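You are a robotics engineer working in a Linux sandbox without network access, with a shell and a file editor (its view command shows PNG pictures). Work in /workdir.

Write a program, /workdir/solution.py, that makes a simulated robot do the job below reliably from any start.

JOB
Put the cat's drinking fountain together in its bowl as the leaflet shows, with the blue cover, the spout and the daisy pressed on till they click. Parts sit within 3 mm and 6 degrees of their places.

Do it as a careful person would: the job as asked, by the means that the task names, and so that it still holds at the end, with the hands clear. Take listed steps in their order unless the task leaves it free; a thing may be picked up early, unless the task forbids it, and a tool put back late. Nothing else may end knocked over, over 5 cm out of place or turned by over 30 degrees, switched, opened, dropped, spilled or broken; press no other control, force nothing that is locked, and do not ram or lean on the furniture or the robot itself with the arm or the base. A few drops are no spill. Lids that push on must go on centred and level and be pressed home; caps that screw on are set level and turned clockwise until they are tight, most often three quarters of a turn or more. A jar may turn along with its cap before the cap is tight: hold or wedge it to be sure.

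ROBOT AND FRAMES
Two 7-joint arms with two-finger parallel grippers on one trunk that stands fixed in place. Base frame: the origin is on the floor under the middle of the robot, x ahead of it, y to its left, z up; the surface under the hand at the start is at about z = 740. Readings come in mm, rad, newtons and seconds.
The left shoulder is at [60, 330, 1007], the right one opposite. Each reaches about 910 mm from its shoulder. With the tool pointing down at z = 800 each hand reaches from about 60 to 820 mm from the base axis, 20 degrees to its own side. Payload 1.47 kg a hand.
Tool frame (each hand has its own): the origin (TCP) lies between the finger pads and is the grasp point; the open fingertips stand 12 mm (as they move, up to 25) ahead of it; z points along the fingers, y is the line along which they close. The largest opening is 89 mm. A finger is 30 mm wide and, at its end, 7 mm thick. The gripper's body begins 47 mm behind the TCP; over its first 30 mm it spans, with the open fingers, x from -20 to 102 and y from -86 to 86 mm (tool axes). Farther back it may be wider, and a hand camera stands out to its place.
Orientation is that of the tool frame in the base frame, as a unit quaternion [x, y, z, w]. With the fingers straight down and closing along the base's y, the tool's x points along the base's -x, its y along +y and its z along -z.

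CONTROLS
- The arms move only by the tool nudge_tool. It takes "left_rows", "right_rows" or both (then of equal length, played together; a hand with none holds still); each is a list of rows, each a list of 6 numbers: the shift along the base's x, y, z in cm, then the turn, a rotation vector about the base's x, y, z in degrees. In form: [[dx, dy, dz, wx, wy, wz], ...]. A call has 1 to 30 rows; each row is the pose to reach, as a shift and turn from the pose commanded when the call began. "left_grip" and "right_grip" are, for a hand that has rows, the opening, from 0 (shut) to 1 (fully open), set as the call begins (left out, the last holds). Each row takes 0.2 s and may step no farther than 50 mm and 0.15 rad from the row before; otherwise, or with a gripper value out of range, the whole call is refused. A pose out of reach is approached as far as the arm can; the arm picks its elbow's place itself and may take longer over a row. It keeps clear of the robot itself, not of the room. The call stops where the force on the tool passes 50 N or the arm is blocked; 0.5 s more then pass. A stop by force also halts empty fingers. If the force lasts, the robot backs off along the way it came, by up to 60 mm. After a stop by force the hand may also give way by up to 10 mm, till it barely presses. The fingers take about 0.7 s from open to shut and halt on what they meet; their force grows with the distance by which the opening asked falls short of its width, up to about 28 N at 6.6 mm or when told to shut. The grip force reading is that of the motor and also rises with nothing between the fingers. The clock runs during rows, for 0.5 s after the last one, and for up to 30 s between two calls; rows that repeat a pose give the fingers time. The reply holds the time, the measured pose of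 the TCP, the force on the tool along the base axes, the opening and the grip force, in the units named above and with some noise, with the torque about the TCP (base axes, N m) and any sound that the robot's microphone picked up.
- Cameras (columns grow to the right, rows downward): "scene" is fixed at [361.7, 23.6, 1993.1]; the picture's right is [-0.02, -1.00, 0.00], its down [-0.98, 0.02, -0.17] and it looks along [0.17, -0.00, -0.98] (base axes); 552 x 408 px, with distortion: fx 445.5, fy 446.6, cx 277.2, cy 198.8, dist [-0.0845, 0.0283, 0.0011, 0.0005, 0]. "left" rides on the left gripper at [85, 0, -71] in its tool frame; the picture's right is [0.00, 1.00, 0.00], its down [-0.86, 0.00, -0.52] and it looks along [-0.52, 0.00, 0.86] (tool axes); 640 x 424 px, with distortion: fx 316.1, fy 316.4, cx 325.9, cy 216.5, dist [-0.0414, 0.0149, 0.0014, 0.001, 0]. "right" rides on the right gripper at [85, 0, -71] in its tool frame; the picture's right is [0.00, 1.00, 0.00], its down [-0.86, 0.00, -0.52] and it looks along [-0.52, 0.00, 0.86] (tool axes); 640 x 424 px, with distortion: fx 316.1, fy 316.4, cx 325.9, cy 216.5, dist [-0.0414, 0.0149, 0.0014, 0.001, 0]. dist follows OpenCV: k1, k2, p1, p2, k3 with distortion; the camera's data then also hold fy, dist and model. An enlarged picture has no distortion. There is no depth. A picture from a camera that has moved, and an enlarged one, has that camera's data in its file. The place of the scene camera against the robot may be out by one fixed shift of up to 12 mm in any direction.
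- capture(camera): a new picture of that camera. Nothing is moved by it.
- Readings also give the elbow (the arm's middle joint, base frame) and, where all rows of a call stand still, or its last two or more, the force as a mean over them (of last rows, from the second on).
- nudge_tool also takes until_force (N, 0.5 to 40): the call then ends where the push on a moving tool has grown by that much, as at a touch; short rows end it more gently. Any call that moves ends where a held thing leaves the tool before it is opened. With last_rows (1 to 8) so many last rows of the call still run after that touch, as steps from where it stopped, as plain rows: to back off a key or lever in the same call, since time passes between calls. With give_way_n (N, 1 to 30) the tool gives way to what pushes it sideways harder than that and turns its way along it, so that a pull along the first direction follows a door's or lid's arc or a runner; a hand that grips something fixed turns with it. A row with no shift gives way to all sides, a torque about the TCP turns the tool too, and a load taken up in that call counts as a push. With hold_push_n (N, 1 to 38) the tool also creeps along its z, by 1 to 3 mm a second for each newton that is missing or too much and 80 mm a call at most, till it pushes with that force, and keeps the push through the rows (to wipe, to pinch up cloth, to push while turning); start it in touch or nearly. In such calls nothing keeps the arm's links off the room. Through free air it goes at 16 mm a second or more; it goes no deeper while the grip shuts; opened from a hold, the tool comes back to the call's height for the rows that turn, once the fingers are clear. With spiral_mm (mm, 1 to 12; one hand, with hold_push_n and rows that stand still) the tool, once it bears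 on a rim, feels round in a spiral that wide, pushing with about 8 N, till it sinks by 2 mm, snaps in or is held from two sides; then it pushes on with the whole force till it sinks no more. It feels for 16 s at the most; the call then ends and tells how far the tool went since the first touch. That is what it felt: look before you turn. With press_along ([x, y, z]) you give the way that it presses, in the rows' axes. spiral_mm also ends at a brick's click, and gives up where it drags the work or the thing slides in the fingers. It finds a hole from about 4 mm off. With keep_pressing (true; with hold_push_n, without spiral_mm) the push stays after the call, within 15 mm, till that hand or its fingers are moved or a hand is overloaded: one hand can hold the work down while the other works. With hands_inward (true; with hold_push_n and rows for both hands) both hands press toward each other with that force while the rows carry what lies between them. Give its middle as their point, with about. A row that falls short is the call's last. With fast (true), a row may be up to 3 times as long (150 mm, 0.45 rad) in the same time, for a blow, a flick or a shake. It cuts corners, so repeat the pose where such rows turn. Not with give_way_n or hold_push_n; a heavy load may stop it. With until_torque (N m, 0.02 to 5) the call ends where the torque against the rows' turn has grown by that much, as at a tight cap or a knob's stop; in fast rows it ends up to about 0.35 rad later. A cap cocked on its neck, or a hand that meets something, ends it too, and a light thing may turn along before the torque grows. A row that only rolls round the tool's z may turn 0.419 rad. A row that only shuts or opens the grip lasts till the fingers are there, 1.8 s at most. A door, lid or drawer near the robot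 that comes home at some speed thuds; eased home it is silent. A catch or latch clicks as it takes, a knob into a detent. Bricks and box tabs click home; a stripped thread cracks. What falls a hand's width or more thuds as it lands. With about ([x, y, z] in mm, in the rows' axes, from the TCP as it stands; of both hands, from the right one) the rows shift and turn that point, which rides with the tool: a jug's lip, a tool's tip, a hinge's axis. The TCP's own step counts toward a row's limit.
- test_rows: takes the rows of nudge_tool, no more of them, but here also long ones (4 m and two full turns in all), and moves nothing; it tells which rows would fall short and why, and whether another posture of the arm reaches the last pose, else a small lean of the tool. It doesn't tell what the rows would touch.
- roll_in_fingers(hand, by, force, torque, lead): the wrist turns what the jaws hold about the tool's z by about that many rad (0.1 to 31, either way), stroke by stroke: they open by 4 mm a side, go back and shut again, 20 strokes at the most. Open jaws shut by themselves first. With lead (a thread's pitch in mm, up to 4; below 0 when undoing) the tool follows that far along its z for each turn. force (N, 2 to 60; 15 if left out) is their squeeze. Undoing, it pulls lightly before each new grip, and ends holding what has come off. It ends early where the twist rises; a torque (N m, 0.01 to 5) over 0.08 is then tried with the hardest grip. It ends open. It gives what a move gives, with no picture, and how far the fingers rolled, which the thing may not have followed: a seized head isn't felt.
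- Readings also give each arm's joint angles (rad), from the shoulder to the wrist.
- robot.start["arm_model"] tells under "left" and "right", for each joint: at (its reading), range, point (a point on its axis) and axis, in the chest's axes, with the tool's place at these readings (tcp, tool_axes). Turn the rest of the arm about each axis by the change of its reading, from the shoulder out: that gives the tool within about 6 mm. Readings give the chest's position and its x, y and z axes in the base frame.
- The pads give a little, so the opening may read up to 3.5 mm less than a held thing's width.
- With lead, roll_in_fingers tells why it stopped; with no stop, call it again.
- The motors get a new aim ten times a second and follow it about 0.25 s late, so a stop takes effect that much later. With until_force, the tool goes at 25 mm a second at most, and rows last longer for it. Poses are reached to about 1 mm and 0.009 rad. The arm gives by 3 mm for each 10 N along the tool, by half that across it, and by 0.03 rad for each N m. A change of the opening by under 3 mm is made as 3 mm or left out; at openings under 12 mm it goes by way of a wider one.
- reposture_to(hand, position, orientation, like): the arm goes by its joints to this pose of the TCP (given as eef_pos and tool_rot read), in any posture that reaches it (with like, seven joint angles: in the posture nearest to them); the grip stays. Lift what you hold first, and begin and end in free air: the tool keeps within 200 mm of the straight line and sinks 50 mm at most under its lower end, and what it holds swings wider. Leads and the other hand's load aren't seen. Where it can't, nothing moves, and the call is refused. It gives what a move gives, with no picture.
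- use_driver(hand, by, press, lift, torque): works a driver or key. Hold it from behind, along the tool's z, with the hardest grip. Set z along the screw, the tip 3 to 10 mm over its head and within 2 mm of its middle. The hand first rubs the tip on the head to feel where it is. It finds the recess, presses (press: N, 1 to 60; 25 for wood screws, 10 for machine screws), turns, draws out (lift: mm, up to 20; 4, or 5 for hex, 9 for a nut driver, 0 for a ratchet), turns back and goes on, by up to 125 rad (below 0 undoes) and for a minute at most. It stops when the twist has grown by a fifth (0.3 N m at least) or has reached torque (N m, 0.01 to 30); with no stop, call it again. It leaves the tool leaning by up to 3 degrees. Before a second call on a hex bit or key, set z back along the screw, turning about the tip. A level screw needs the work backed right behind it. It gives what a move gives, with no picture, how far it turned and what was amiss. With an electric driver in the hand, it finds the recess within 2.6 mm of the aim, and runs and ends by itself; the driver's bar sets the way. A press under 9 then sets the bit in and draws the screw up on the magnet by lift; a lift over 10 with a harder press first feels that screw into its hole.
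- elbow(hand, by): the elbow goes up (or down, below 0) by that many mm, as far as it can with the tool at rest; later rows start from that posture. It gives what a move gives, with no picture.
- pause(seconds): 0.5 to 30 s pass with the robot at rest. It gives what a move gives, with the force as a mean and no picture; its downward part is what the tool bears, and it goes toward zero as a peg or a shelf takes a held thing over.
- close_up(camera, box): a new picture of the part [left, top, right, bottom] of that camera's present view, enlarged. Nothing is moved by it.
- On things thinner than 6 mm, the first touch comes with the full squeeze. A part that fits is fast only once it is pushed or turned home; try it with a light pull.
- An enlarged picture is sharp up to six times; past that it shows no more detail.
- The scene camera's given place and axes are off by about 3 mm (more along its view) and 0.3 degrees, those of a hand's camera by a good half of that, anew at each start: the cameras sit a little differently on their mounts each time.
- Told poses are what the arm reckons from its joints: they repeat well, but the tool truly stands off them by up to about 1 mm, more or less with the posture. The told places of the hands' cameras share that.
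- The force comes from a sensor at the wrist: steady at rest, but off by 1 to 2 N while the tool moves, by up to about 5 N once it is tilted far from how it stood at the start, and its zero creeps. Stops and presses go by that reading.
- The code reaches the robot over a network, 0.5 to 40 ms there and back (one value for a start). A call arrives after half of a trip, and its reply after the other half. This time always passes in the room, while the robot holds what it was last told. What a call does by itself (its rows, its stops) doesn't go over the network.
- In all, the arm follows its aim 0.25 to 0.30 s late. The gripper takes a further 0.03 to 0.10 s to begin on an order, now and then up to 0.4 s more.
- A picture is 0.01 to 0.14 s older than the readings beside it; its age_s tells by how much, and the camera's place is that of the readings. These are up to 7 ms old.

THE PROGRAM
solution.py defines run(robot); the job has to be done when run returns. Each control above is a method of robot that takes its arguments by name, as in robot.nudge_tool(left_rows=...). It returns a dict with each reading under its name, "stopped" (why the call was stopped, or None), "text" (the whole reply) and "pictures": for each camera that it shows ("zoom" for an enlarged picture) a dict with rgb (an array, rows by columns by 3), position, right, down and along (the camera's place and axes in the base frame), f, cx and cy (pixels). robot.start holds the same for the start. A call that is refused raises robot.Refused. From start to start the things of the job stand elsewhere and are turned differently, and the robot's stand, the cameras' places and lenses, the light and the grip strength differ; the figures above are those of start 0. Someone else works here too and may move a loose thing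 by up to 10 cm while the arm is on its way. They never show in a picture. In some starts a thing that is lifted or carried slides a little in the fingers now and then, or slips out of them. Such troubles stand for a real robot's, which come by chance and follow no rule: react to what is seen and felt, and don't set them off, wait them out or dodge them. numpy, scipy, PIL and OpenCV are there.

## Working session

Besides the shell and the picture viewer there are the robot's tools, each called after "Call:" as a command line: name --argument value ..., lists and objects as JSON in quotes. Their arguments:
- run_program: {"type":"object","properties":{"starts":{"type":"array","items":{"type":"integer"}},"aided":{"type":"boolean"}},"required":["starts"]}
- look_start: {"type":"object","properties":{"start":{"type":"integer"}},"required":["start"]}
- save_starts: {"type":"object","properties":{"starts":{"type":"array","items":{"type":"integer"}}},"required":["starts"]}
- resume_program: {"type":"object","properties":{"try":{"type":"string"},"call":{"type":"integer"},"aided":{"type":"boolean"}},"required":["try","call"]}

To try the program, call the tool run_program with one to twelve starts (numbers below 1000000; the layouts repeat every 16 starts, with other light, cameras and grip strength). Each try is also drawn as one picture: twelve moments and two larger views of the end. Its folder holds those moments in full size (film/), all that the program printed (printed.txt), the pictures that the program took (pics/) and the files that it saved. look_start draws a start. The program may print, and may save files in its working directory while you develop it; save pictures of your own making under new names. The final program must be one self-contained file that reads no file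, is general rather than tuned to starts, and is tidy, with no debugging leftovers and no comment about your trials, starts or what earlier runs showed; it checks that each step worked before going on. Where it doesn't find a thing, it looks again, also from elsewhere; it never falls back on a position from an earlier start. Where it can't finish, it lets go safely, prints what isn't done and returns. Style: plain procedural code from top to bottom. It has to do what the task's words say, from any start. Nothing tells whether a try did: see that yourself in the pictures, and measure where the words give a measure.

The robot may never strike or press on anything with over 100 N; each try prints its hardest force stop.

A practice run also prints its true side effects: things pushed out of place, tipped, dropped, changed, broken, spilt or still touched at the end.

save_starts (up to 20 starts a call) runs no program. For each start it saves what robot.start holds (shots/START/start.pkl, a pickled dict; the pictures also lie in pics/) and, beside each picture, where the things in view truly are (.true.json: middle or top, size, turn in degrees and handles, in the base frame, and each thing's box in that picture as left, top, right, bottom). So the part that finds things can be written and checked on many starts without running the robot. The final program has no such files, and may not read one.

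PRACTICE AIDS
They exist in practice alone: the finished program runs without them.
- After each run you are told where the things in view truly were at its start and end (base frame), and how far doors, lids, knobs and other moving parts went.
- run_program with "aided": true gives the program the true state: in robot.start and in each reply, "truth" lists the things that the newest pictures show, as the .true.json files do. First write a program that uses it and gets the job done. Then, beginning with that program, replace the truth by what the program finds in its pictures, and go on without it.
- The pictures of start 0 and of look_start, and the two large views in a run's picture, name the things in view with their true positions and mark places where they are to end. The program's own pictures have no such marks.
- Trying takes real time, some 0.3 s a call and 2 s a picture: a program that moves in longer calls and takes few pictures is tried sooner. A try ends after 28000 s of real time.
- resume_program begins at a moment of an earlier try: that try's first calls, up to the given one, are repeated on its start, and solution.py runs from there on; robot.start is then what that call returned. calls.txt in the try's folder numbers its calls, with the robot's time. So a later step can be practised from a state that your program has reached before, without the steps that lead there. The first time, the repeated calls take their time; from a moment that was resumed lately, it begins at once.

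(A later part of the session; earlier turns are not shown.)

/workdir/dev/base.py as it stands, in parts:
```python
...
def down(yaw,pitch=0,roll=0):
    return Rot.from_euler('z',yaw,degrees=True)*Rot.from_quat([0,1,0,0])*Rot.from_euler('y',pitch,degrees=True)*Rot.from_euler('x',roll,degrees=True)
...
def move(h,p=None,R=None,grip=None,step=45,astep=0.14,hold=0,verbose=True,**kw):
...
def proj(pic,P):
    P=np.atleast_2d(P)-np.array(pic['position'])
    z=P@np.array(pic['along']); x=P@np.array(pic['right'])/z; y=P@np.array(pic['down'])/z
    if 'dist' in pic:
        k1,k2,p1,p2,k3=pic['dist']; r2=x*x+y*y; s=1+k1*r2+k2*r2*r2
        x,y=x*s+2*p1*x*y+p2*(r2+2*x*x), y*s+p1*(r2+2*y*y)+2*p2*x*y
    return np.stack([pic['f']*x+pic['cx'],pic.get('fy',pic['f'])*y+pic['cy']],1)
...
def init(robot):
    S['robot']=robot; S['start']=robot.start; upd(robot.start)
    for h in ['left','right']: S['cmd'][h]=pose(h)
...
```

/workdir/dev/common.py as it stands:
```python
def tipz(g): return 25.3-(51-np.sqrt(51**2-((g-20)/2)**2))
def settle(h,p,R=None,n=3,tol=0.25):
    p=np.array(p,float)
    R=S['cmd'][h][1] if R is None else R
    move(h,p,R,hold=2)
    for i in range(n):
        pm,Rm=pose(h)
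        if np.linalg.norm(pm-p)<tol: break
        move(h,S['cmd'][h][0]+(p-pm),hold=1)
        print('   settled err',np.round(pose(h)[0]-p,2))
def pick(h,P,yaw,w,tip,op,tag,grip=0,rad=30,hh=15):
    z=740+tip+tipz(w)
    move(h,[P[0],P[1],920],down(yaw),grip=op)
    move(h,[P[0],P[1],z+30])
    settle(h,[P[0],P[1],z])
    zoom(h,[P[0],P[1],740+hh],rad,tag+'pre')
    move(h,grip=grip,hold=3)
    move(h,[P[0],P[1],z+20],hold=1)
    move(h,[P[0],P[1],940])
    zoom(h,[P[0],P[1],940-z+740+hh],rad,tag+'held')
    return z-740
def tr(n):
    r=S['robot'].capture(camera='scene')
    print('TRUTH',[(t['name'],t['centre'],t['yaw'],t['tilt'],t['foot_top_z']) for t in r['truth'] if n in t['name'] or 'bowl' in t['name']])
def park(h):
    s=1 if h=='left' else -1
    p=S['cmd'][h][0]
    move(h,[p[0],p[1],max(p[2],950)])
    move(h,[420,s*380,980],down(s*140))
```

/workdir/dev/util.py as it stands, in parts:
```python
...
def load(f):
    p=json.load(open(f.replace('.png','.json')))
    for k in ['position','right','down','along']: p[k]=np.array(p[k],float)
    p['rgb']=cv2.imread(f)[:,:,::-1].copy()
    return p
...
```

View /tmp/m.png

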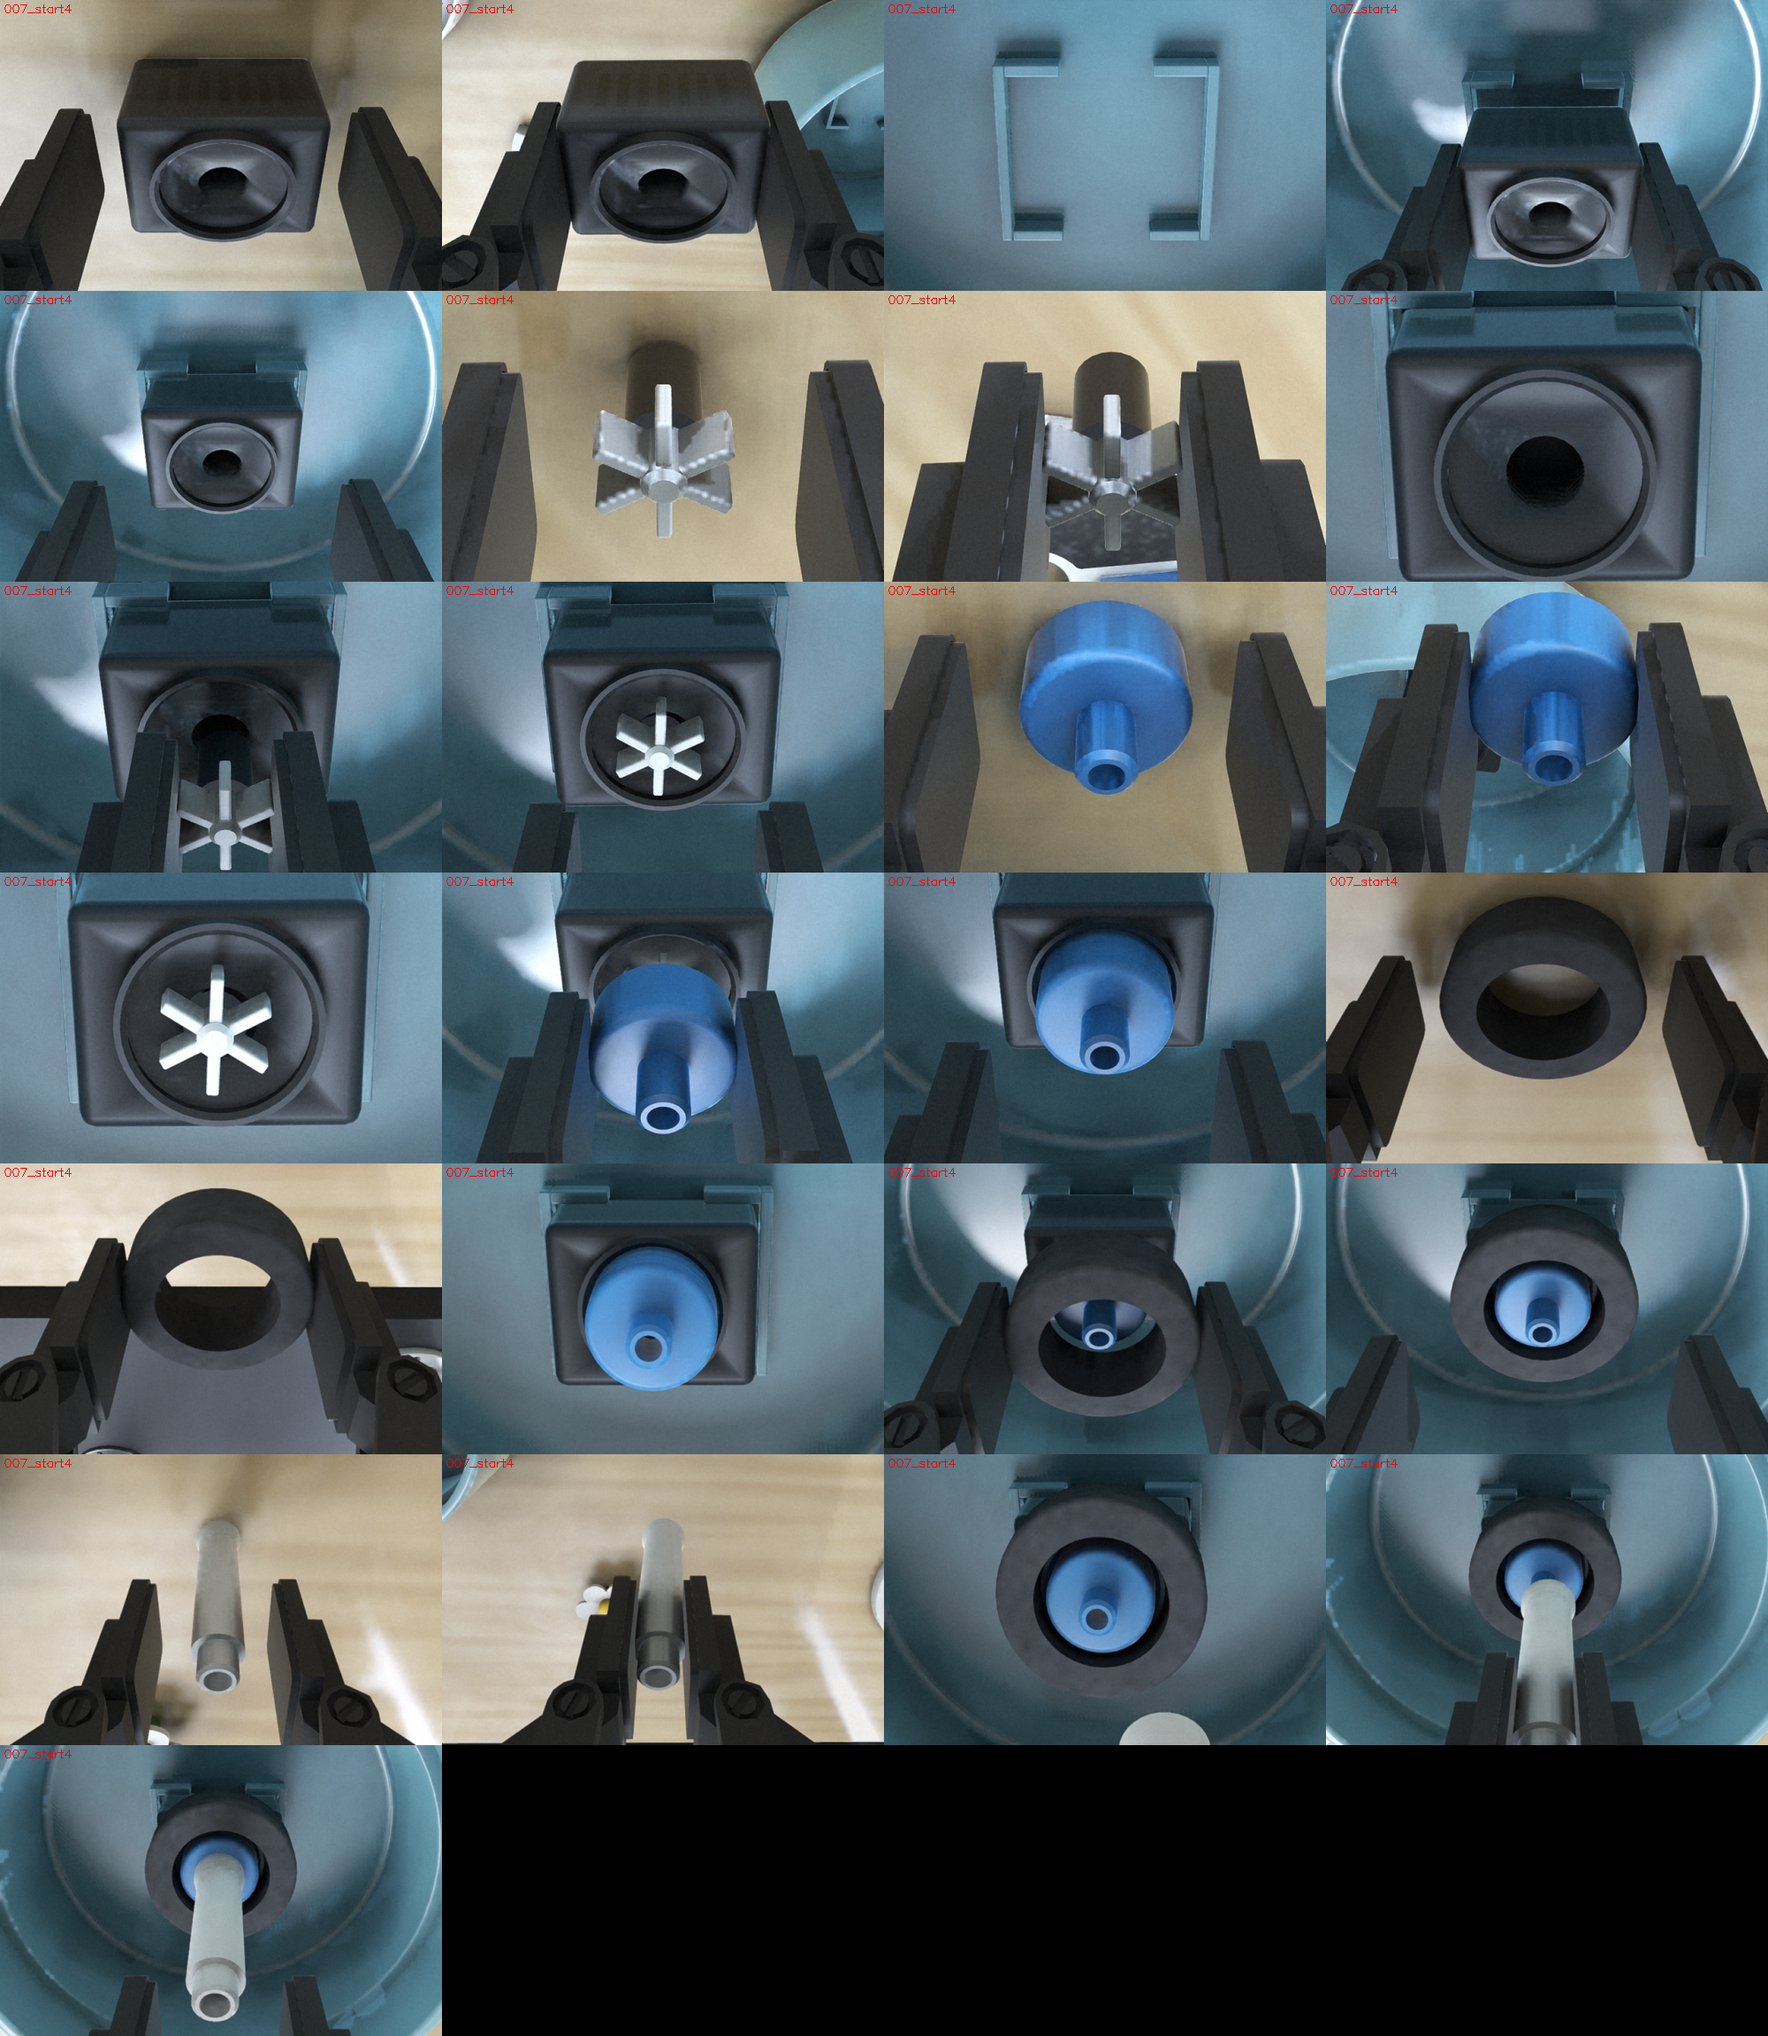

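```bash
cd /workdir; cat > dev/e10.py <<'EOF'
import pickle
def run(robot):
    init(robot)
    out={'start':{k:v for k,v in robot.start.items()},'fing':[],'tiles':[]}
    for h,s in (('left',1),('right',-1)):
        move(h,[400,s*400,1000],down(s*60),grip=60,verbose=False)
        for g,box in ((60,[130,40,520,300]),(14,[215,60,435,206])):
            r=move(h,grip=g,hold=2,verbose=False)
            z=robot.close_up(camera=h,box=box)['pictures']['zoom']
            out['fing'].append(dict(h=h,pic=z,r={k:v for k,v in r.items() if k not in('pictures','truth')}))
    for h,s in (('left',1),('right',-1)):
        r=move(h,[230,s*600,1000],down(s*170),verbose=True); print(r[h+'_joint angles'],r[h+'_elbow'])
    r=robot.capture(camera='scene'); out['scene']=r['pictures']['scene']; out['truth']=r['truth']
    uv=proj(out['scene'],np.array([[x,y,740] for x in (310,950) for y in (-640,640)]))
    print(uv)
    for y in (-400,0,400):
        uv=proj(out['scene'],np.array([[x,y+d,740] for x in (310,960) for d in (-230,230)]))
        lo=np.maximum(uv.min(0),0); hi=np.minimum(uv.max(0),[552,408])
        z=robot.close_up(camera='scene',box=[int(lo[0]),int(lo[1]),int(hi[0]),int(hi[1])])['pictures']['zoom']
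        print(lo,hi,z['rgb'].shape,z['f'])
        out['tiles'].append(z)
    pickle.dump(out,open('data.pkl','wb'))
EOF
cat dev/base.py dev/common.py dev/e10.py > solution.py; python3 - <<'EOF'
import pickle,numpy as np
from scipy.spatial.transform import Rotation as Rot
np.set_printoptions(precision=3,suppress=True,linewidth=200)
for i in range(0,16,3):
    s=pickle.load(open(f'/workdir/shots/{i}/start.pkl','rb'))
    for h in ['left','right']:
        p=s['pictures'][h]; R=Rot.from_quat(s[h+'_tool_rot']).inv()
        print(i,h,R.apply(np.array(p['position'])-s[h+'_eef_pos']),R.apply(p['along']),R.apply(p['right']),p['rgb'].shape,p['f'],p['cx'],p['cy'],p.get('dist'),s['chest position'])
    p=s['pictures']['scene']; print(p['rgb'].shape,p['f'],p['position'])
EOF
```

```text
0 left [ 84.8  -0.6 -71.4] [-0.517  0.     0.856] [-0.001  1.    -0.001] (424, 640, 3) 316.1 325.9 216.5 [-0.041  0.015  0.001  0.001  0.   ] [0.0, 0.0, 1006.9]
0 right [ 85.4     0.071 -69.9  ] [-0.516 -0.001  0.856] [-0.001  1.     0.   ] (424, 640, 3) 316.1 325.9 216.5 [-0.041  0.015  0.001  0.001  0.   ] [0.0, 0.0, 1006.9]
(408, 552, 3) 445.5 [ 361.7   23.6 1993.1]
3 left [ 84.457   0.343 -71.569] [-0.517  0.001  0.856] [ 0.001  1.    -0.001] (424, 640, 3) 316.1 325.9 216.5 [-0.041  0.015  0.001  0.001  0.   ] [0.0, -0.2, 1006.8]
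3 right [ 85.26   -0.5   -69.971] [-0.517  0.002  0.856] [ 0.002  1.    -0.002] (424, 640, 3) 316.1 325.9 216.5 [-0.041  0.015  0.001  0.001  0.   ] [0.0, -0.2, 1006.8]
(408, 552, 3) 415.3 [ 205.6 -307.1 1869.8]
6 left [ 84.2     0.094 -71.3  ] [-0.516 -0.     0.857] [-0.001  1.    -0.001] (424, 640, 3) 316.1 325.9 216.5 [-0.041  0.015  0.001  0.001  0.   ] [0.0, -0.0, 1007.0]
6 right [ 85.26  -0.54 -70.07] [-0.516  0.     0.856] [-0.  1. -0.] (424, 640, 3) 316.1 325.9 216.5 [-0.041  0.015  0.001  0.001  0.   ] [0.0, -0.0, 1007.0]
(408, 552, 3) 463.4 [ 144.  -112.4 1896.7]
9 left [ 84.8   0.2 -71.1] [-0.517  0.001  0.856] [ 0.     1.    -0.001] (424, 640, 3) 316.1 325.9 216.5 [-0.041  0.015  0.001  0.001  0.   ] [-0.0, 0.0, 1006.9]
9 right [ 84.959  -0.241 -70.37 ] [-0.516  0.001  0.856] [ 0.     1.    -0.001] (424, 640, 3) 316.1 325.9 216.5 [-0.041  0.015  0.001  0.001  0.   ] [-0.0, 0.0, 1006.9]
(408, 552, 3) 387.4 [ 422.5   61.4 1902.1]
12 left [ 85.157   0.37  -71.37 ] [-0.516 -0.002  0.857] [-0.003  1.     0.001] (424, 640, 3) 316.1 325.9 216.5 [-0.041  0.015  0.001  0.001  0.   ] [0.1, 0.0, 1007.0]
12 right [ 84.9  -0.1 -70.1] [-0.518 -0.002  0.856] [-0.001  1.     0.001] (424, 640, 3) 316.1 325.9 216.5 [-0.041  0.015  0.001  0.001  0.   ] [0.1, 0.0, 1007.0]
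(408, 552, 3) 402.6 [ 271.1  131.6 1987. ]
15 left [ 84.6  -0.6 -71.4] [-0.518 -0.001  0.855] [-0.001  1.     0.001] (424, 640, 3) 316.1 325.9 216.5 [-0.041  0.015  0.001  0.001  0.   ] [-0.0, -0.1, 1007.0]
15 right [ 85.7   0.2 -69.9] [-0.519 -0.002  0.855] [-0.     1.     0.002] (424, 640, 3) 316.1 325.9 216.5 [-0.041  0.015  0.001  0.001  0.   ] [-0.0, -0.1, 1007.0]
(408, 552, 3) 425.0 [ 324.  -326.5 1929. ]
```

Call:
run_program --starts '[0,1,2,3,4,5,6,7]' --aided true

```text
start 0: the program ran to its end; ended at 17 s after 16 calls; force stops 0; side effects: none; picture: runs/013_start0/film.png
truly, at the start (base frame, mm): cordless pump motor middle [555.0, 206.0, 756.0], turned 174.0 degrees; pump rotor middle [425.0, -96.0, 753.0], turned -178.0 degrees; foam ring middle [462.0, 99.0, 749.0], turned -107.0 degrees; filter tray middle [768.0, 250.0, 753.0], turned 12.0 degrees; carbon filter middle [575.0, 386.0, 752.0], turned 163.0 degrees; carbon filter middle [486.0, -357.0, 752.0], turned -124.0 degrees; drinking dish middle [839.0, -380.0, 748.0], turned 30.0 degrees; rotor cover middle [490.0, -96.0, 753.0], turned 33.0 degrees; riser spout middle [569.0, -146.0, 779.0], turned -101.0 degrees; plastic daisy middle [836.0, -29.0, 754.0], turned 122.0 degrees; fountain bowl middle [630.0, 0.0, 785.0], turned -90.0 degrees
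truly, at the end (base frame, mm): cordless pump motor middle [555.0, 206.0, 756.0], turned 174.0 degrees; pump rotor middle [425.0, -96.0, 753.0], turned -178.0 degrees; foam ring middle [462.0, 99.0, 749.0], turned -107.0 degrees; filter tray middle [768.0, 250.0, 753.0], turned 12.0 degrees; carbon filter middle [575.0, 386.0, 752.0], turned 163.0 degrees; carbon filter middle [486.0, -357.0, 752.0], turned -124.0 degrees; drinking dish middle [839.0, -380.0, 748.0], turned 30.0 degrees; rotor cover middle [490.0, -96.0, 753.0], turned 33.0 degrees; riser spout middle [569.0, -146.0, 779.0], turned -101.0 degrees; plastic daisy middle [836.0, -29.0, 754.0], turned 122.0 degrees
move [ 230.  600. 1000.] err [-0.3  0.   0.1] [-0.35 -0.08  0.24] t=13.2 l p=[229.7, 600.0, 1000.1] F=[-0.3, -0.2, 0.3] M=[0.03, -0.04, 0.0] gap=13.6 gf=0.0 stop=None []
[-0.431, -0.616, -0.473, 2.433, -0.272, 1.283, -0.918] [-68.9, 297.1, 1272.9]
move [ 230. -600. 1000.] err [-0.7 -0.5 -0.6] [ 0.12 -0.1  -0.02] t=16.5 r p=[229.3, -600.5, 999.4] F=[0.0, 0.1, -0.1] M=[-0.01, 0.0, 0.0] gap=14.0 gf=0.1 stop=None []
[-0.009, -0.812, -0.763, 2.412, -0.529, 1.405, -0.67] [-126.8, -365.1, 1236.1]
[[512.57925229 288.69779862]
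 [ 58.39630932 298.84679359]
 [488.72417116  76.00364237]
 [ 72.00562572  84.38054622]]
[336.85256317  72.99009473] [509.17777147 294.06495853] (411, 552, 3) 804.9
[203.00416694  73.73547106] [369.12472993 297.19521804] (411, 552, 3) 811.6
[61.83382168 76.23119211] [224.63721269 298.82142712] (411, 552, 3) 806.3

start 1: the program ran to its end; ended at 17 s after 16 calls; force stops 0; side effects: none; picture: runs/013_start1/film.png
truly, at the start (base frame, mm): cordless pump motor middle [435.0, -12.0, 756.0], turned -124.0 degrees; pump rotor middle [570.0, 207.0, 753.0], turned -173.0 degrees; foam ring middle [465.0, -128.0, 749.0], turned 32.0 degrees; filter tray middle [732.0, 308.0, 753.0], turned -95.0 degrees; carbon filter middle [368.0, 253.0, 752.0], turned -97.0 degrees; carbon filter middle [506.0, -360.0, 752.0], turned 146.0 degrees; drinking dish middle [752.0, -349.0, 748.0], turned 91.0 degrees; rotor cover middle [814.0, -72.0, 753.0], turned -102.0 degrees; riser spout middle [751.0, -51.0, 779.0], turned -56.0 degrees; plastic daisy middle [707.0, 162.0, 754.0], turned -147.0 degrees; fountain bowl middle [630.0, 0.0, 785.0], turned -90.0 degrees
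truly, at the end (base frame, mm): cordless pump motor middle [435.0, -12.0, 756.0], turned -124.0 degrees; pump rotor middle [570.0, 207.0, 753.0], turned -173.0 degrees; foam ring middle [465.0, -128.0, 749.0], turned 32.0 degrees; filter tray middle [732.0, 308.0, 753.0], turned -95.0 degrees; carbon filter middle [368.0, 253.0, 752.0], turned -97.0 degrees; carbon filter middle [506.0, -360.0, 752.0], turned 146.0 degrees; drinking dish middle [752.0, -349.0, 748.0], turned 91.0 degrees; rotor cover middle [814.0, -72.0, 753.0], turned -102.0 degrees; riser spout middle [751.0, -51.0, 779.0], turned -56.0 degrees; plastic daisy middle [707.0, 162.0, 754.0], turned -147.0 degrees
move [ 230.  600. 1000.] err [ 0.3 -0.1 -0.3] [-0.09  0.24  0.13] t=13.1 l p=[230.3, 599.9, 999.7] F=[0.1, 0.1, 0.0] M=[-0.01, 0.03, 0.0] gap=14.1 gf=0.1 stop=None []
[-0.426, -0.614, -0.471, 2.433, -0.279, 1.283, -0.913] [-69.0, 298.1, 1273.1]
move [ 230. -600. 1000.] err [-0.3 -0.7 -0.2] [ 0.24 -0.09 -0.13] t=16.4 r p=[229.7, -600.7, 999.8] F=[0.1, 0.1, 0.0] M=[-0.01, 0.01, 0.02] gap=14.5 gf=0.0 stop=None []
[0.014, -0.82, -0.775, 2.405, -0.541, 1.417, -0.656] [-127.9, -368.8, 1233.9]
[[361.53392421 447.04471873]
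 [114.36790366  75.74452205]
 [542.77994568 302.75186908]
 [282.92310583 -24.97088783]]
[260.09773341 167.32255988] [543.09652751 408.        ] (411, 552, 3) 694.7
[182.72150084  65.08198697] [455.42628755 315.67306745] (411, 552, 3) 684.0
[115.90232514   0.        ] [372.74457445 197.20386222] (411, 552, 3) 858.9

start 2: the program ran to its end; ended at 17 s after 16 calls; force stops 0; side effects: none; picture: runs/013_start2/film.png
truly, at the start (base frame, mm): cordless pump motor middle [478.0, -19.0, 756.0], turned -91.0 degrees; pump rotor middle [800.0, 94.0, 753.0], turned -105.0 degrees; foam ring middle [486.0, -134.0, 749.0], turned 83.0 degrees; filter tray middle [795.0, 249.0, 753.0], turned -12.0 degrees; carbon filter middle [534.0, 219.0, 752.0], turned -46.0 degrees; carbon filter middle [398.0, -314.0, 752.0], turned -95.0 degrees; drinking dish middle [701.0, -494.0, 748.0], turned -106.0 degrees; rotor cover middle [769.0, 14.0, 753.0], turned -177.0 degrees; riser spout middle [540.0, -222.0, 779.0], turned -115.0 degrees; plastic daisy middle [619.0, -284.0, 754.0], turned 73.0 degrees; fountain bowl middle [630.0, -50.0, 785.0], turned -90.0 degrees
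truly, at the end (base frame, mm): cordless pump motor middle [478.0, -19.0, 756.0], turned -91.0 degrees; pump rotor middle [800.0, 94.0, 753.0], turned -105.0 degrees; foam ring middle [486.0, -134.0, 749.0], turned 83.0 degrees; filter tray middle [795.0, 249.0, 753.0], turned -12.0 degrees; carbon filter middle [534.0, 219.0, 752.0], turned -46.0 degrees; carbon filter middle [398.0, -314.0, 752.0], turned -95.0 degrees; drinking dish middle [701.0, -494.0, 748.0], turned -106.0 degrees; rotor cover middle [769.0, 14.0, 753.0], turned -177.0 degrees; riser spout middle [540.0, -222.0, 779.0], turned -115.0 degrees; plastic daisy middle [619.0, -284.0, 754.0], turned 73.0 degrees
move [ 230.  600. 1000.] err [-1.2 -0.1  0. ] [-0.12 -0.1   0.24] t=13.4 l p=[228.8, 599.9, 1000.0] F=[-0.1, -0.2, 0.0] M=[0.03, 0.01, 0.0] gap=13.7 gf=0.0 stop=None []
[-0.611, -0.578, -0.332, 2.44, -0.185, 1.26, -1.005] [-47.0, 276.0, 1279.1]
move [ 230. -600. 1000.] err [-0.3  0.4 -0.2] [-0.12  0.1  -0.24] t=16.7 r p=[229.7, -599.6, 999.8] F=[0.4, 0.5, -0.1] M=[-0.06, 0.04, 0.0] gap=14.4 gf=0.1 stop=None []
[0.049, -0.85, -0.789, 2.407, -0.569, 1.435, -0.623] [-134.2, -376.9, 1227.9]
[[460.88570187 207.31530323]
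 [ 73.67630651 376.07935756]
 [372.40690487  34.23709248]
 [ 11.42901605 181.19584399]]
[242.07493148  32.78580868] [458.12531097 268.58067628] (411, 552, 3) 662.8
[127.47208231  75.15383753] [342.35825628 322.30390498] (411, 552, 3) 637.8
[ 13.42277    121.50579735] [219.29952222 374.78904895] (411, 552, 3) 608.2

start 3: the program ran to its end; ended at 17 s after 16 calls; force stops 0; side effects: none; picture: runs/013_start3/film.png
truly, at the start (base frame, mm): cordless pump motor middle [724.0, 83.0, 756.0], turned 92.0 degrees; pump rotor middle [582.0, 83.0, 753.0], turned -11.0 degrees; foam ring middle [451.0, 99.0, 749.0], turned -78.0 degrees; filter tray middle [846.0, 248.0, 753.0], turned -95.0 degrees; carbon filter middle [498.0, 232.0, 752.0], turned 93.0 degrees; carbon filter middle [387.0, -248.0, 752.0], turned -104.0 degrees; drinking dish middle [740.0, -508.0, 748.0], turned 83.0 degrees; rotor cover middle [473.0, -122.0, 753.0], turned -15.0 degrees; riser spout middle [657.0, -228.0, 779.0], turned -115.0 degrees; plastic daisy middle [774.0, -64.0, 754.0], turned 112.0 degrees; fountain bowl middle [630.0, -100.0, 785.0], turned -90.0 degrees
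truly, at the end (base frame, mm): cordless pump motor middle [724.0, 83.0, 756.0], turned 92.0 degrees; pump rotor middle [582.0, 83.0, 753.0], turned -11.0 degrees; foam ring middle [451.0, 99.0, 749.0], turned -78.0 degrees; filter tray middle [846.0, 248.0, 753.0], turned -95.0 degrees; carbon filter middle [498.0, 232.0, 752.0], turned 93.0 degrees; carbon filter middle [387.0, -248.0, 752.0], turned -104.0 degrees; drinking dish middle [740.0, -508.0, 748.0], turned 83.0 degrees; rotor cover middle [473.0, -122.0, 753.0], turned -15.0 degrees; riser spout middle [657.0, -228.0, 779.0], turned -115.0 degrees; plastic daisy middle [774.0, -64.0, 754.0], turned 112.0 degrees
move [ 230.  600. 1000.] err [ 0.  -0.2 -0.1] [-0.12 -0.1   0.02] t=13.5 l p=[230.0, 599.8, 999.9] F=[0.1, -0.2, 0.1] M=[0.04, 0.0, 0.0] gap=13.6 gf=0.0 stop=None []
[-0.34, -0.646, -0.539, 2.431, -0.323, 1.299, -0.871] [-81.0, 308.1, 1268.0]
move [ 230. -600. 1000.] err [-0.8 -0.1  0.1] [ 0.24 -0.09 -0.02] t=16.9 r p=[229.2, -600.1, 1000.1] F=[0.2, 0.0, -0.1] M=[0.0, 0.02, 0.0] gap=13.6 gf=0.1 stop=None []
[0.019, -0.829, -0.777, 2.407, -0.546, 1.422, -0.651] [-130.0, -370.8, 1231.9]
[[413.45109739 397.80076234]
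 [ 27.14353603 175.02576765]
 [492.40438771 192.52184829]
 [147.66432039  34.87715438]]
[251.22934554 124.44847463] [490.28302869 395.79391843] (411, 552, 3) 611.6
[130.99597537  75.74538751] [370.90067029 317.96145016] (411, 552, 3) 694.7
[29.45789464 33.99001046] [261.62683409 246.84674152] (411, 552, 3) 772.4

start 4: the program ran to its end; ended at 17 s after 16 calls; force stops 0; side effects: none; picture: runs/013_start4/film.png
truly, at the start (base frame, mm): cordless pump motor middle [734.0, 254.0, 756.0], turned 92.0 degrees; pump rotor middle [409.0, 125.0, 753.0], turned -124.0 degrees; foam ring middle [374.0, -136.0, 749.0], turned 86.0 degrees; filter tray middle [735.0, 455.0, 753.0], turned -118.0 degrees; carbon filter middle [520.0, 307.0, 752.0], turned 153.0 degrees; carbon filter middle [473.0, -307.0, 752.0], turned 60.0 degrees; drinking dish middle [769.0, -248.0, 748.0], turned 64.0 degrees; rotor cover middle [470.0, 121.0, 753.0], turned -130.0 degrees; riser spout middle [568.0, -74.0, 779.0], turned -117.0 degrees; plastic daisy middle [435.0, -28.0, 754.0], turned -57.0 degrees; fountain bowl middle [630.0, 100.0, 785.0], turned -90.0 degrees
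truly, at the end (base frame, mm): cordless pump motor middle [734.0, 254.0, 756.0], turned 92.0 degrees; pump rotor middle [409.0, 125.0, 753.0], turned -124.0 degrees; foam ring middle [374.0, -136.0, 749.0], turned 86.0 degrees; filter tray middle [735.0, 455.0, 753.0], turned -118.0 degrees; carbon filter middle [520.0, 307.0, 752.0], turned 153.0 degrees; carbon filter middle [473.0, -307.0, 752.0], turned 60.0 degrees; drinking dish middle [769.0, -248.0, 748.0], turned 64.0 degrees; rotor cover middle [470.0, 121.0, 753.0], turned -130.0 degrees; riser spout middle [568.0, -74.0, 779.0], turned -117.0 degrees; plastic daisy middle [435.0, -28.0, 754.0], turned -57.0 degrees
move [ 230.  600. 1000.] err [ 0.   0.1 -0.1] [ 0.11 -0.01  0.24] t=13.2 l p=[230.0, 600.1, 999.9] F=[0.1, 0.1, 0.1] M=[-0.02, 0.02, 0.0] gap=13.9 gf=0.1 stop=None []
[-0.134, -0.735, -0.682, 2.421, -0.449, 1.354, -0.745] [-108.9, 339.9, 1251.8]
move [ 230. -600. 1000.] err [-0.2 -0.3  0.6] [-0.09 -0.24  0.1 ] t=16.6 r p=[229.8, -600.3, 1000.6] F=[0.2, 0.2, 0.1] M=[-0.03, 0.02, 0.0] gap=13.6 gf=0.1 stop=None []
[0.023, -0.834, -0.777, 2.409, -0.552, 1.421, -0.648] [-131.0, -371.2, 1232.0]
[[367.63277619 432.62824129]
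 [ 99.28901103 125.77463083]
 [509.40264137 273.87085707]
 [238.60830854  22.1714809 ]]
[254.40482796 167.09714563] [508.86743128 408.        ] (411, 552, 3) 642.5
[171.02866989  89.11389931] [414.62472945 321.17545241] (411, 552, 3) 683.7
[100.88175815  22.26531211] [328.65337922 223.48975801] (411, 552, 3) 777.2

start 5: the program ran to its end; ended at 16 s after 16 calls; force stops 0; side effects: none; picture: runs/013_start5/film.png
truly, at the start (base frame, mm): cordless pump motor middle [609.0, 270.0, 756.0], turned -58.0 degrees; pump rotor middle [777.0, 176.0, 753.0], turned -129.0 degrees; foam ring middle [462.0, 102.0, 749.0], turned 110.0 degrees; filter tray middle [749.0, 473.0, 753.0], turned 1.0 degrees; carbon filter middle [407.0, 215.0, 752.0], turned -84.0 degrees; carbon filter middle [572.0, -231.0, 752.0], turned 22.0 degrees; drinking dish middle [788.0, -247.0, 748.0], turned 17.0 degrees; rotor cover middle [565.0, 456.0, 753.0], turned -37.0 degrees; riser spout middle [556.0, -38.0, 779.0], turned -101.0 degrees; plastic daisy middle [431.0, -55.0, 754.0], turned 44.0 degrees; fountain bowl middle [630.0, 100.0, 785.0], turned -90.0 degrees
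truly, at the end (base frame, mm): cordless pump motor middle [609.0, 270.0, 756.0], turned -58.0 degrees; pump rotor middle [777.0, 176.0, 753.0], turned -129.0 degrees; foam ring middle [462.0, 102.0, 749.0], turned 110.0 degrees; filter tray middle [749.0, 473.0, 753.0], turned 1.0 degrees; carbon filter middle [407.0, 215.0, 752.0], turned -84.0 degrees; carbon filter middle [572.0, -231.0, 752.0], turned 22.0 degrees; drinking dish middle [788.0, -247.0, 748.0], turned 17.0 degrees; rotor cover middle [565.0, 456.0, 753.0], turned -37.0 degrees; riser spout middle [556.0, -38.0, 779.0], turned -101.0 degrees; plastic daisy middle [431.0, -55.0, 754.0], turned 44.0 degrees
move [ 230.  600. 1000.] err [-0.1  0.1 -0.1] [-0.12 -0.1   0.13] t=13.0 l p=[229.9, 600.1, 999.9] F=[0.2, -0.4, 0.1] M=[0.03, 0.02, -0.01] gap=13.4 gf=0.0 stop=None []
[-0.017, -0.805, -0.756, 2.412, -0.522, 1.401, -0.674] [-125.0, 363.0, 1238.0]
move [ 230. -600. 1000.] err [-0.3  0.1 -0.8] [ 0.2   0.36 -0.02] t=16.3 r p=[229.7, -599.9, 999.2] F=[0.2, 0.0, 0.0] M=[0.0, 0.04, 0.01] gap=13.4 gf=0.0 stop=None []
[-0.504, -0.593, -0.412, 2.435, -0.239, 1.274, -0.955] [-58.9, -289.0, 1276.9]
[[483.5594323  385.07752025]
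 [ 44.60106699 222.40819538]
 [534.2574063  165.94797164]
 [136.6190602   35.10128792]]
[314.72529683 111.34911663] [531.69669303 383.80992915] (411, 552, 3) 652.5
[175.71656073  70.32648075] [403.33572942 332.41746843] (411, 552, 3) 691.2
[47.63197125 33.38404585] [277.12784716 280.56274058] (411, 552, 3) 720.6

start 6: the program ran to its end; ended at 18 s after 16 calls; force stops 0; side effects: none; picture: runs/013_start6/film.png
truly, at the start (base frame, mm): cordless pump motor middle [721.0, 116.0, 756.0], turned 43.0 degrees; pump rotor middle [546.0, 85.0, 753.0], turned -147.0 degrees; foam ring middle [811.0, -45.0, 749.0], turned -117.0 degrees; filter tray middle [768.0, 337.0, 753.0], turned 115.0 degrees; carbon filter middle [433.0, -10.0, 752.0], turned 173.0 degrees; carbon filter middle [527.0, -347.0, 752.0], turned -28.0 degrees; drinking dish middle [745.0, -379.0, 748.0], turned 61.0 degrees; rotor cover middle [476.0, 342.0, 753.0], turned -38.0 degrees; riser spout middle [594.0, -195.0, 779.0], turned -65.0 degrees; plastic daisy middle [464.0, -206.0, 754.0], turned 109.0 degrees; fountain bowl middle [630.0, -50.0, 785.0], turned -90.0 degrees
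truly, at the end (base frame, mm): cordless pump motor middle [721.0, 116.0, 756.0], turned 43.0 degrees; pump rotor middle [546.0, 85.0, 753.0], turned -147.0 degrees; foam ring middle [811.0, -45.0, 749.0], turned -117.0 degrees; filter tray middle [768.0, 337.0, 753.0], turned 115.0 degrees; carbon filter middle [433.0, -10.0, 752.0], turned 173.0 degrees; carbon filter middle [527.0, -347.0, 752.0], turned -28.0 degrees; drinking dish middle [745.0, -379.0, 748.0], turned 61.0 degrees; rotor cover middle [476.0, 342.0, 753.0], turned -38.0 degrees; riser spout middle [594.0, -195.0, 779.0], turned -65.0 degrees; plastic daisy middle [464.0, -206.0, 754.0], turned 109.0 degrees
move [ 230.  600. 1000.] err [ 0.2 -0.1  0.3] [-0.25 -0.21  0.13] t=14.6 l p=[230.2, 599.9, 1000.3] F=[-0.3, -0.2, -0.1] M=[0.03, -0.05, -0.01] gap=14.1 gf=0.1 stop=None []
[-0.283, -0.668, -0.583, 2.428, -0.354, 1.311, -0.84] [-89.1, 317.0, 1263.9]
move [ 230. -600. 1000.] err [-0.5 -0.3 -0.3] [ 0.24 -0.09  0.21] t=17.9 r p=[229.5, -600.3, 999.7] F=[-0.1, 0.3, -0.1] M=[-0.03, 0.0, 0.0] gap=14.1 gf=0.1 stop=None []
[0.04, -0.84, -0.789, 2.403, -0.559, 1.429, -0.642] [-131.9, -375.2, 1230.1]
[[497.98469206 332.16974101]
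 [ -2.48968442 271.4950896 ]
 [485.80601923 109.46562555]
 [ 66.45805637  68.40962992]]
[308.35147739  89.42606433] [494.00167426 331.75533546] (411, 552, 3) 771.0
[149.38459461  76.70158346] [348.55070994 314.17472832] (411, 552, 3) 792.3
[ 1.04851494 66.02333232] [215.72485228 294.82019112] (411, 552, 3) 809.2

start 7: the program ran to its end; ended at 17 s after 16 calls; force stops 0; side effects: none; picture: runs/013_start7/film.png
truly, at the start (base frame, mm): cordless pump motor middle [439.0, -53.0, 756.0], turned 65.0 degrees; pump rotor middle [474.0, 113.0, 753.0], turned -163.0 degrees; foam ring middle [648.0, -221.0, 749.0], turned -171.0 degrees; filter tray middle [741.0, 196.0, 753.0], turned 0.0 degrees; carbon filter middle [512.0, 343.0, 752.0], turned -177.0 degrees; carbon filter middle [449.0, -173.0, 752.0], turned 69.0 degrees; drinking dish middle [751.0, -398.0, 748.0], turned -102.0 degrees; rotor cover middle [597.0, 248.0, 753.0], turned 172.0 degrees; riser spout middle [754.0, -62.0, 779.0], turned -67.0 degrees; plastic daisy middle [816.0, -75.0, 754.0], turned -10.0 degrees; fountain bowl middle [630.0, 0.0, 785.0], turned -90.0 degrees
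truly, at the end (base frame, mm): cordless pump motor middle [439.0, -53.0, 756.0], turned 65.0 degrees; pump rotor middle [474.0, 113.0, 753.0], turned -163.0 degrees; foam ring middle [648.0, -221.0, 749.0], turned -171.0 degrees; filter tray middle [741.0, 196.0, 753.0], turned 0.0 degrees; carbon filter middle [512.0, 343.0, 752.0], turned -177.0 degrees; carbon filter middle [449.0, -173.0, 752.0], turned 69.0 degrees; drinking dish middle [751.0, -398.0, 748.0], turned -102.0 degrees; rotor cover middle [597.0, 248.0, 753.0], turned 172.0 degrees; riser spout middle [754.0, -62.0, 779.0], turned -67.0 degrees; plastic daisy middle [816.0, -75.0, 754.0], turned -10.0 degrees
move [ 230.  600. 1000.] err [0.  0.  0.3] [-0.01 -0.11  0.02] t=13.5 l p=[230.0, 600.0, 1000.3] F=[-0.1, 0.1, 0.2] M=[-0.01, -0.01, 0.0] gap=13.7 gf=0.1 stop=None []
[-0.426, -0.621, -0.473, 2.435, -0.279, 1.283, -0.915] [-70.0, 297.0, 1273.1]
move [ 230. -600. 1000.] err [-0.3 -0.1 -0.3] [ 0.24 -0.09  0.1 ] t=16.9 r p=[229.7, -600.1, 999.7] F=[0.0, -0.4, -0.2] M=[0.07, 0.0, 0.0] gap=14.0 gf=0.0 stop=None []
[0.009, -0.82, -0.771, 2.409, -0.539, 1.414, -0.66] [-127.8, -368.0, 1234.0]
[[318.59645975 484.62018557]
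 [ 91.88052261  77.55988671]
 [527.33523944 334.58461296]
 [269.67612298 -10.12037738]]
[219.01875157 185.07157044] [527.77110992 408.        ] (411, 552, 3) 783.9
[149.43201722  79.04135685] [435.24476054 330.80049137] (411, 552, 3) 730.4
[93.13746393  0.        ] [353.4818139  201.73443272] (411, 552, 3) 898.6
```

```bash
cd /workdir; sed -i 's/verbose=True); print(.*$/verbose=False)/; /print(/d' dev/e10.py; cat dev/base.py dev/common.py dev/e10.py > solution.py; tail -22 solution.py | head -14
```

```text
    move(h,[p[0],p[1],max(p[2],950)])
    move(h,[420,s*380,980],down(s*140))
import pickle
def run(robot):
    init(robot)
    out={'start':{k:v for k,v in robot.start.items()},'fing':[],'tiles':[]}
    for h,s in (('left',1),('right',-1)):
        move(h,[400,s*400,1000],down(s*60),grip=60,verbose=False)
        for g,box in ((60,[130,40,520,300]),(14,[215,60,435,206])):
            r=move(h,grip=g,hold=2,verbose=False)
            z=robot.close_up(camera=h,box=box)['pictures']['zoom']
            out['fing'].append(dict(h=h,pic=z,r={k:v for k,v in r.items() if k not in('pictures','truth')}))
    for h,s in (('left',1),('right',-1)):
        r=move(h,[230,s*600,1000],down(s*170),verbose=False)
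```

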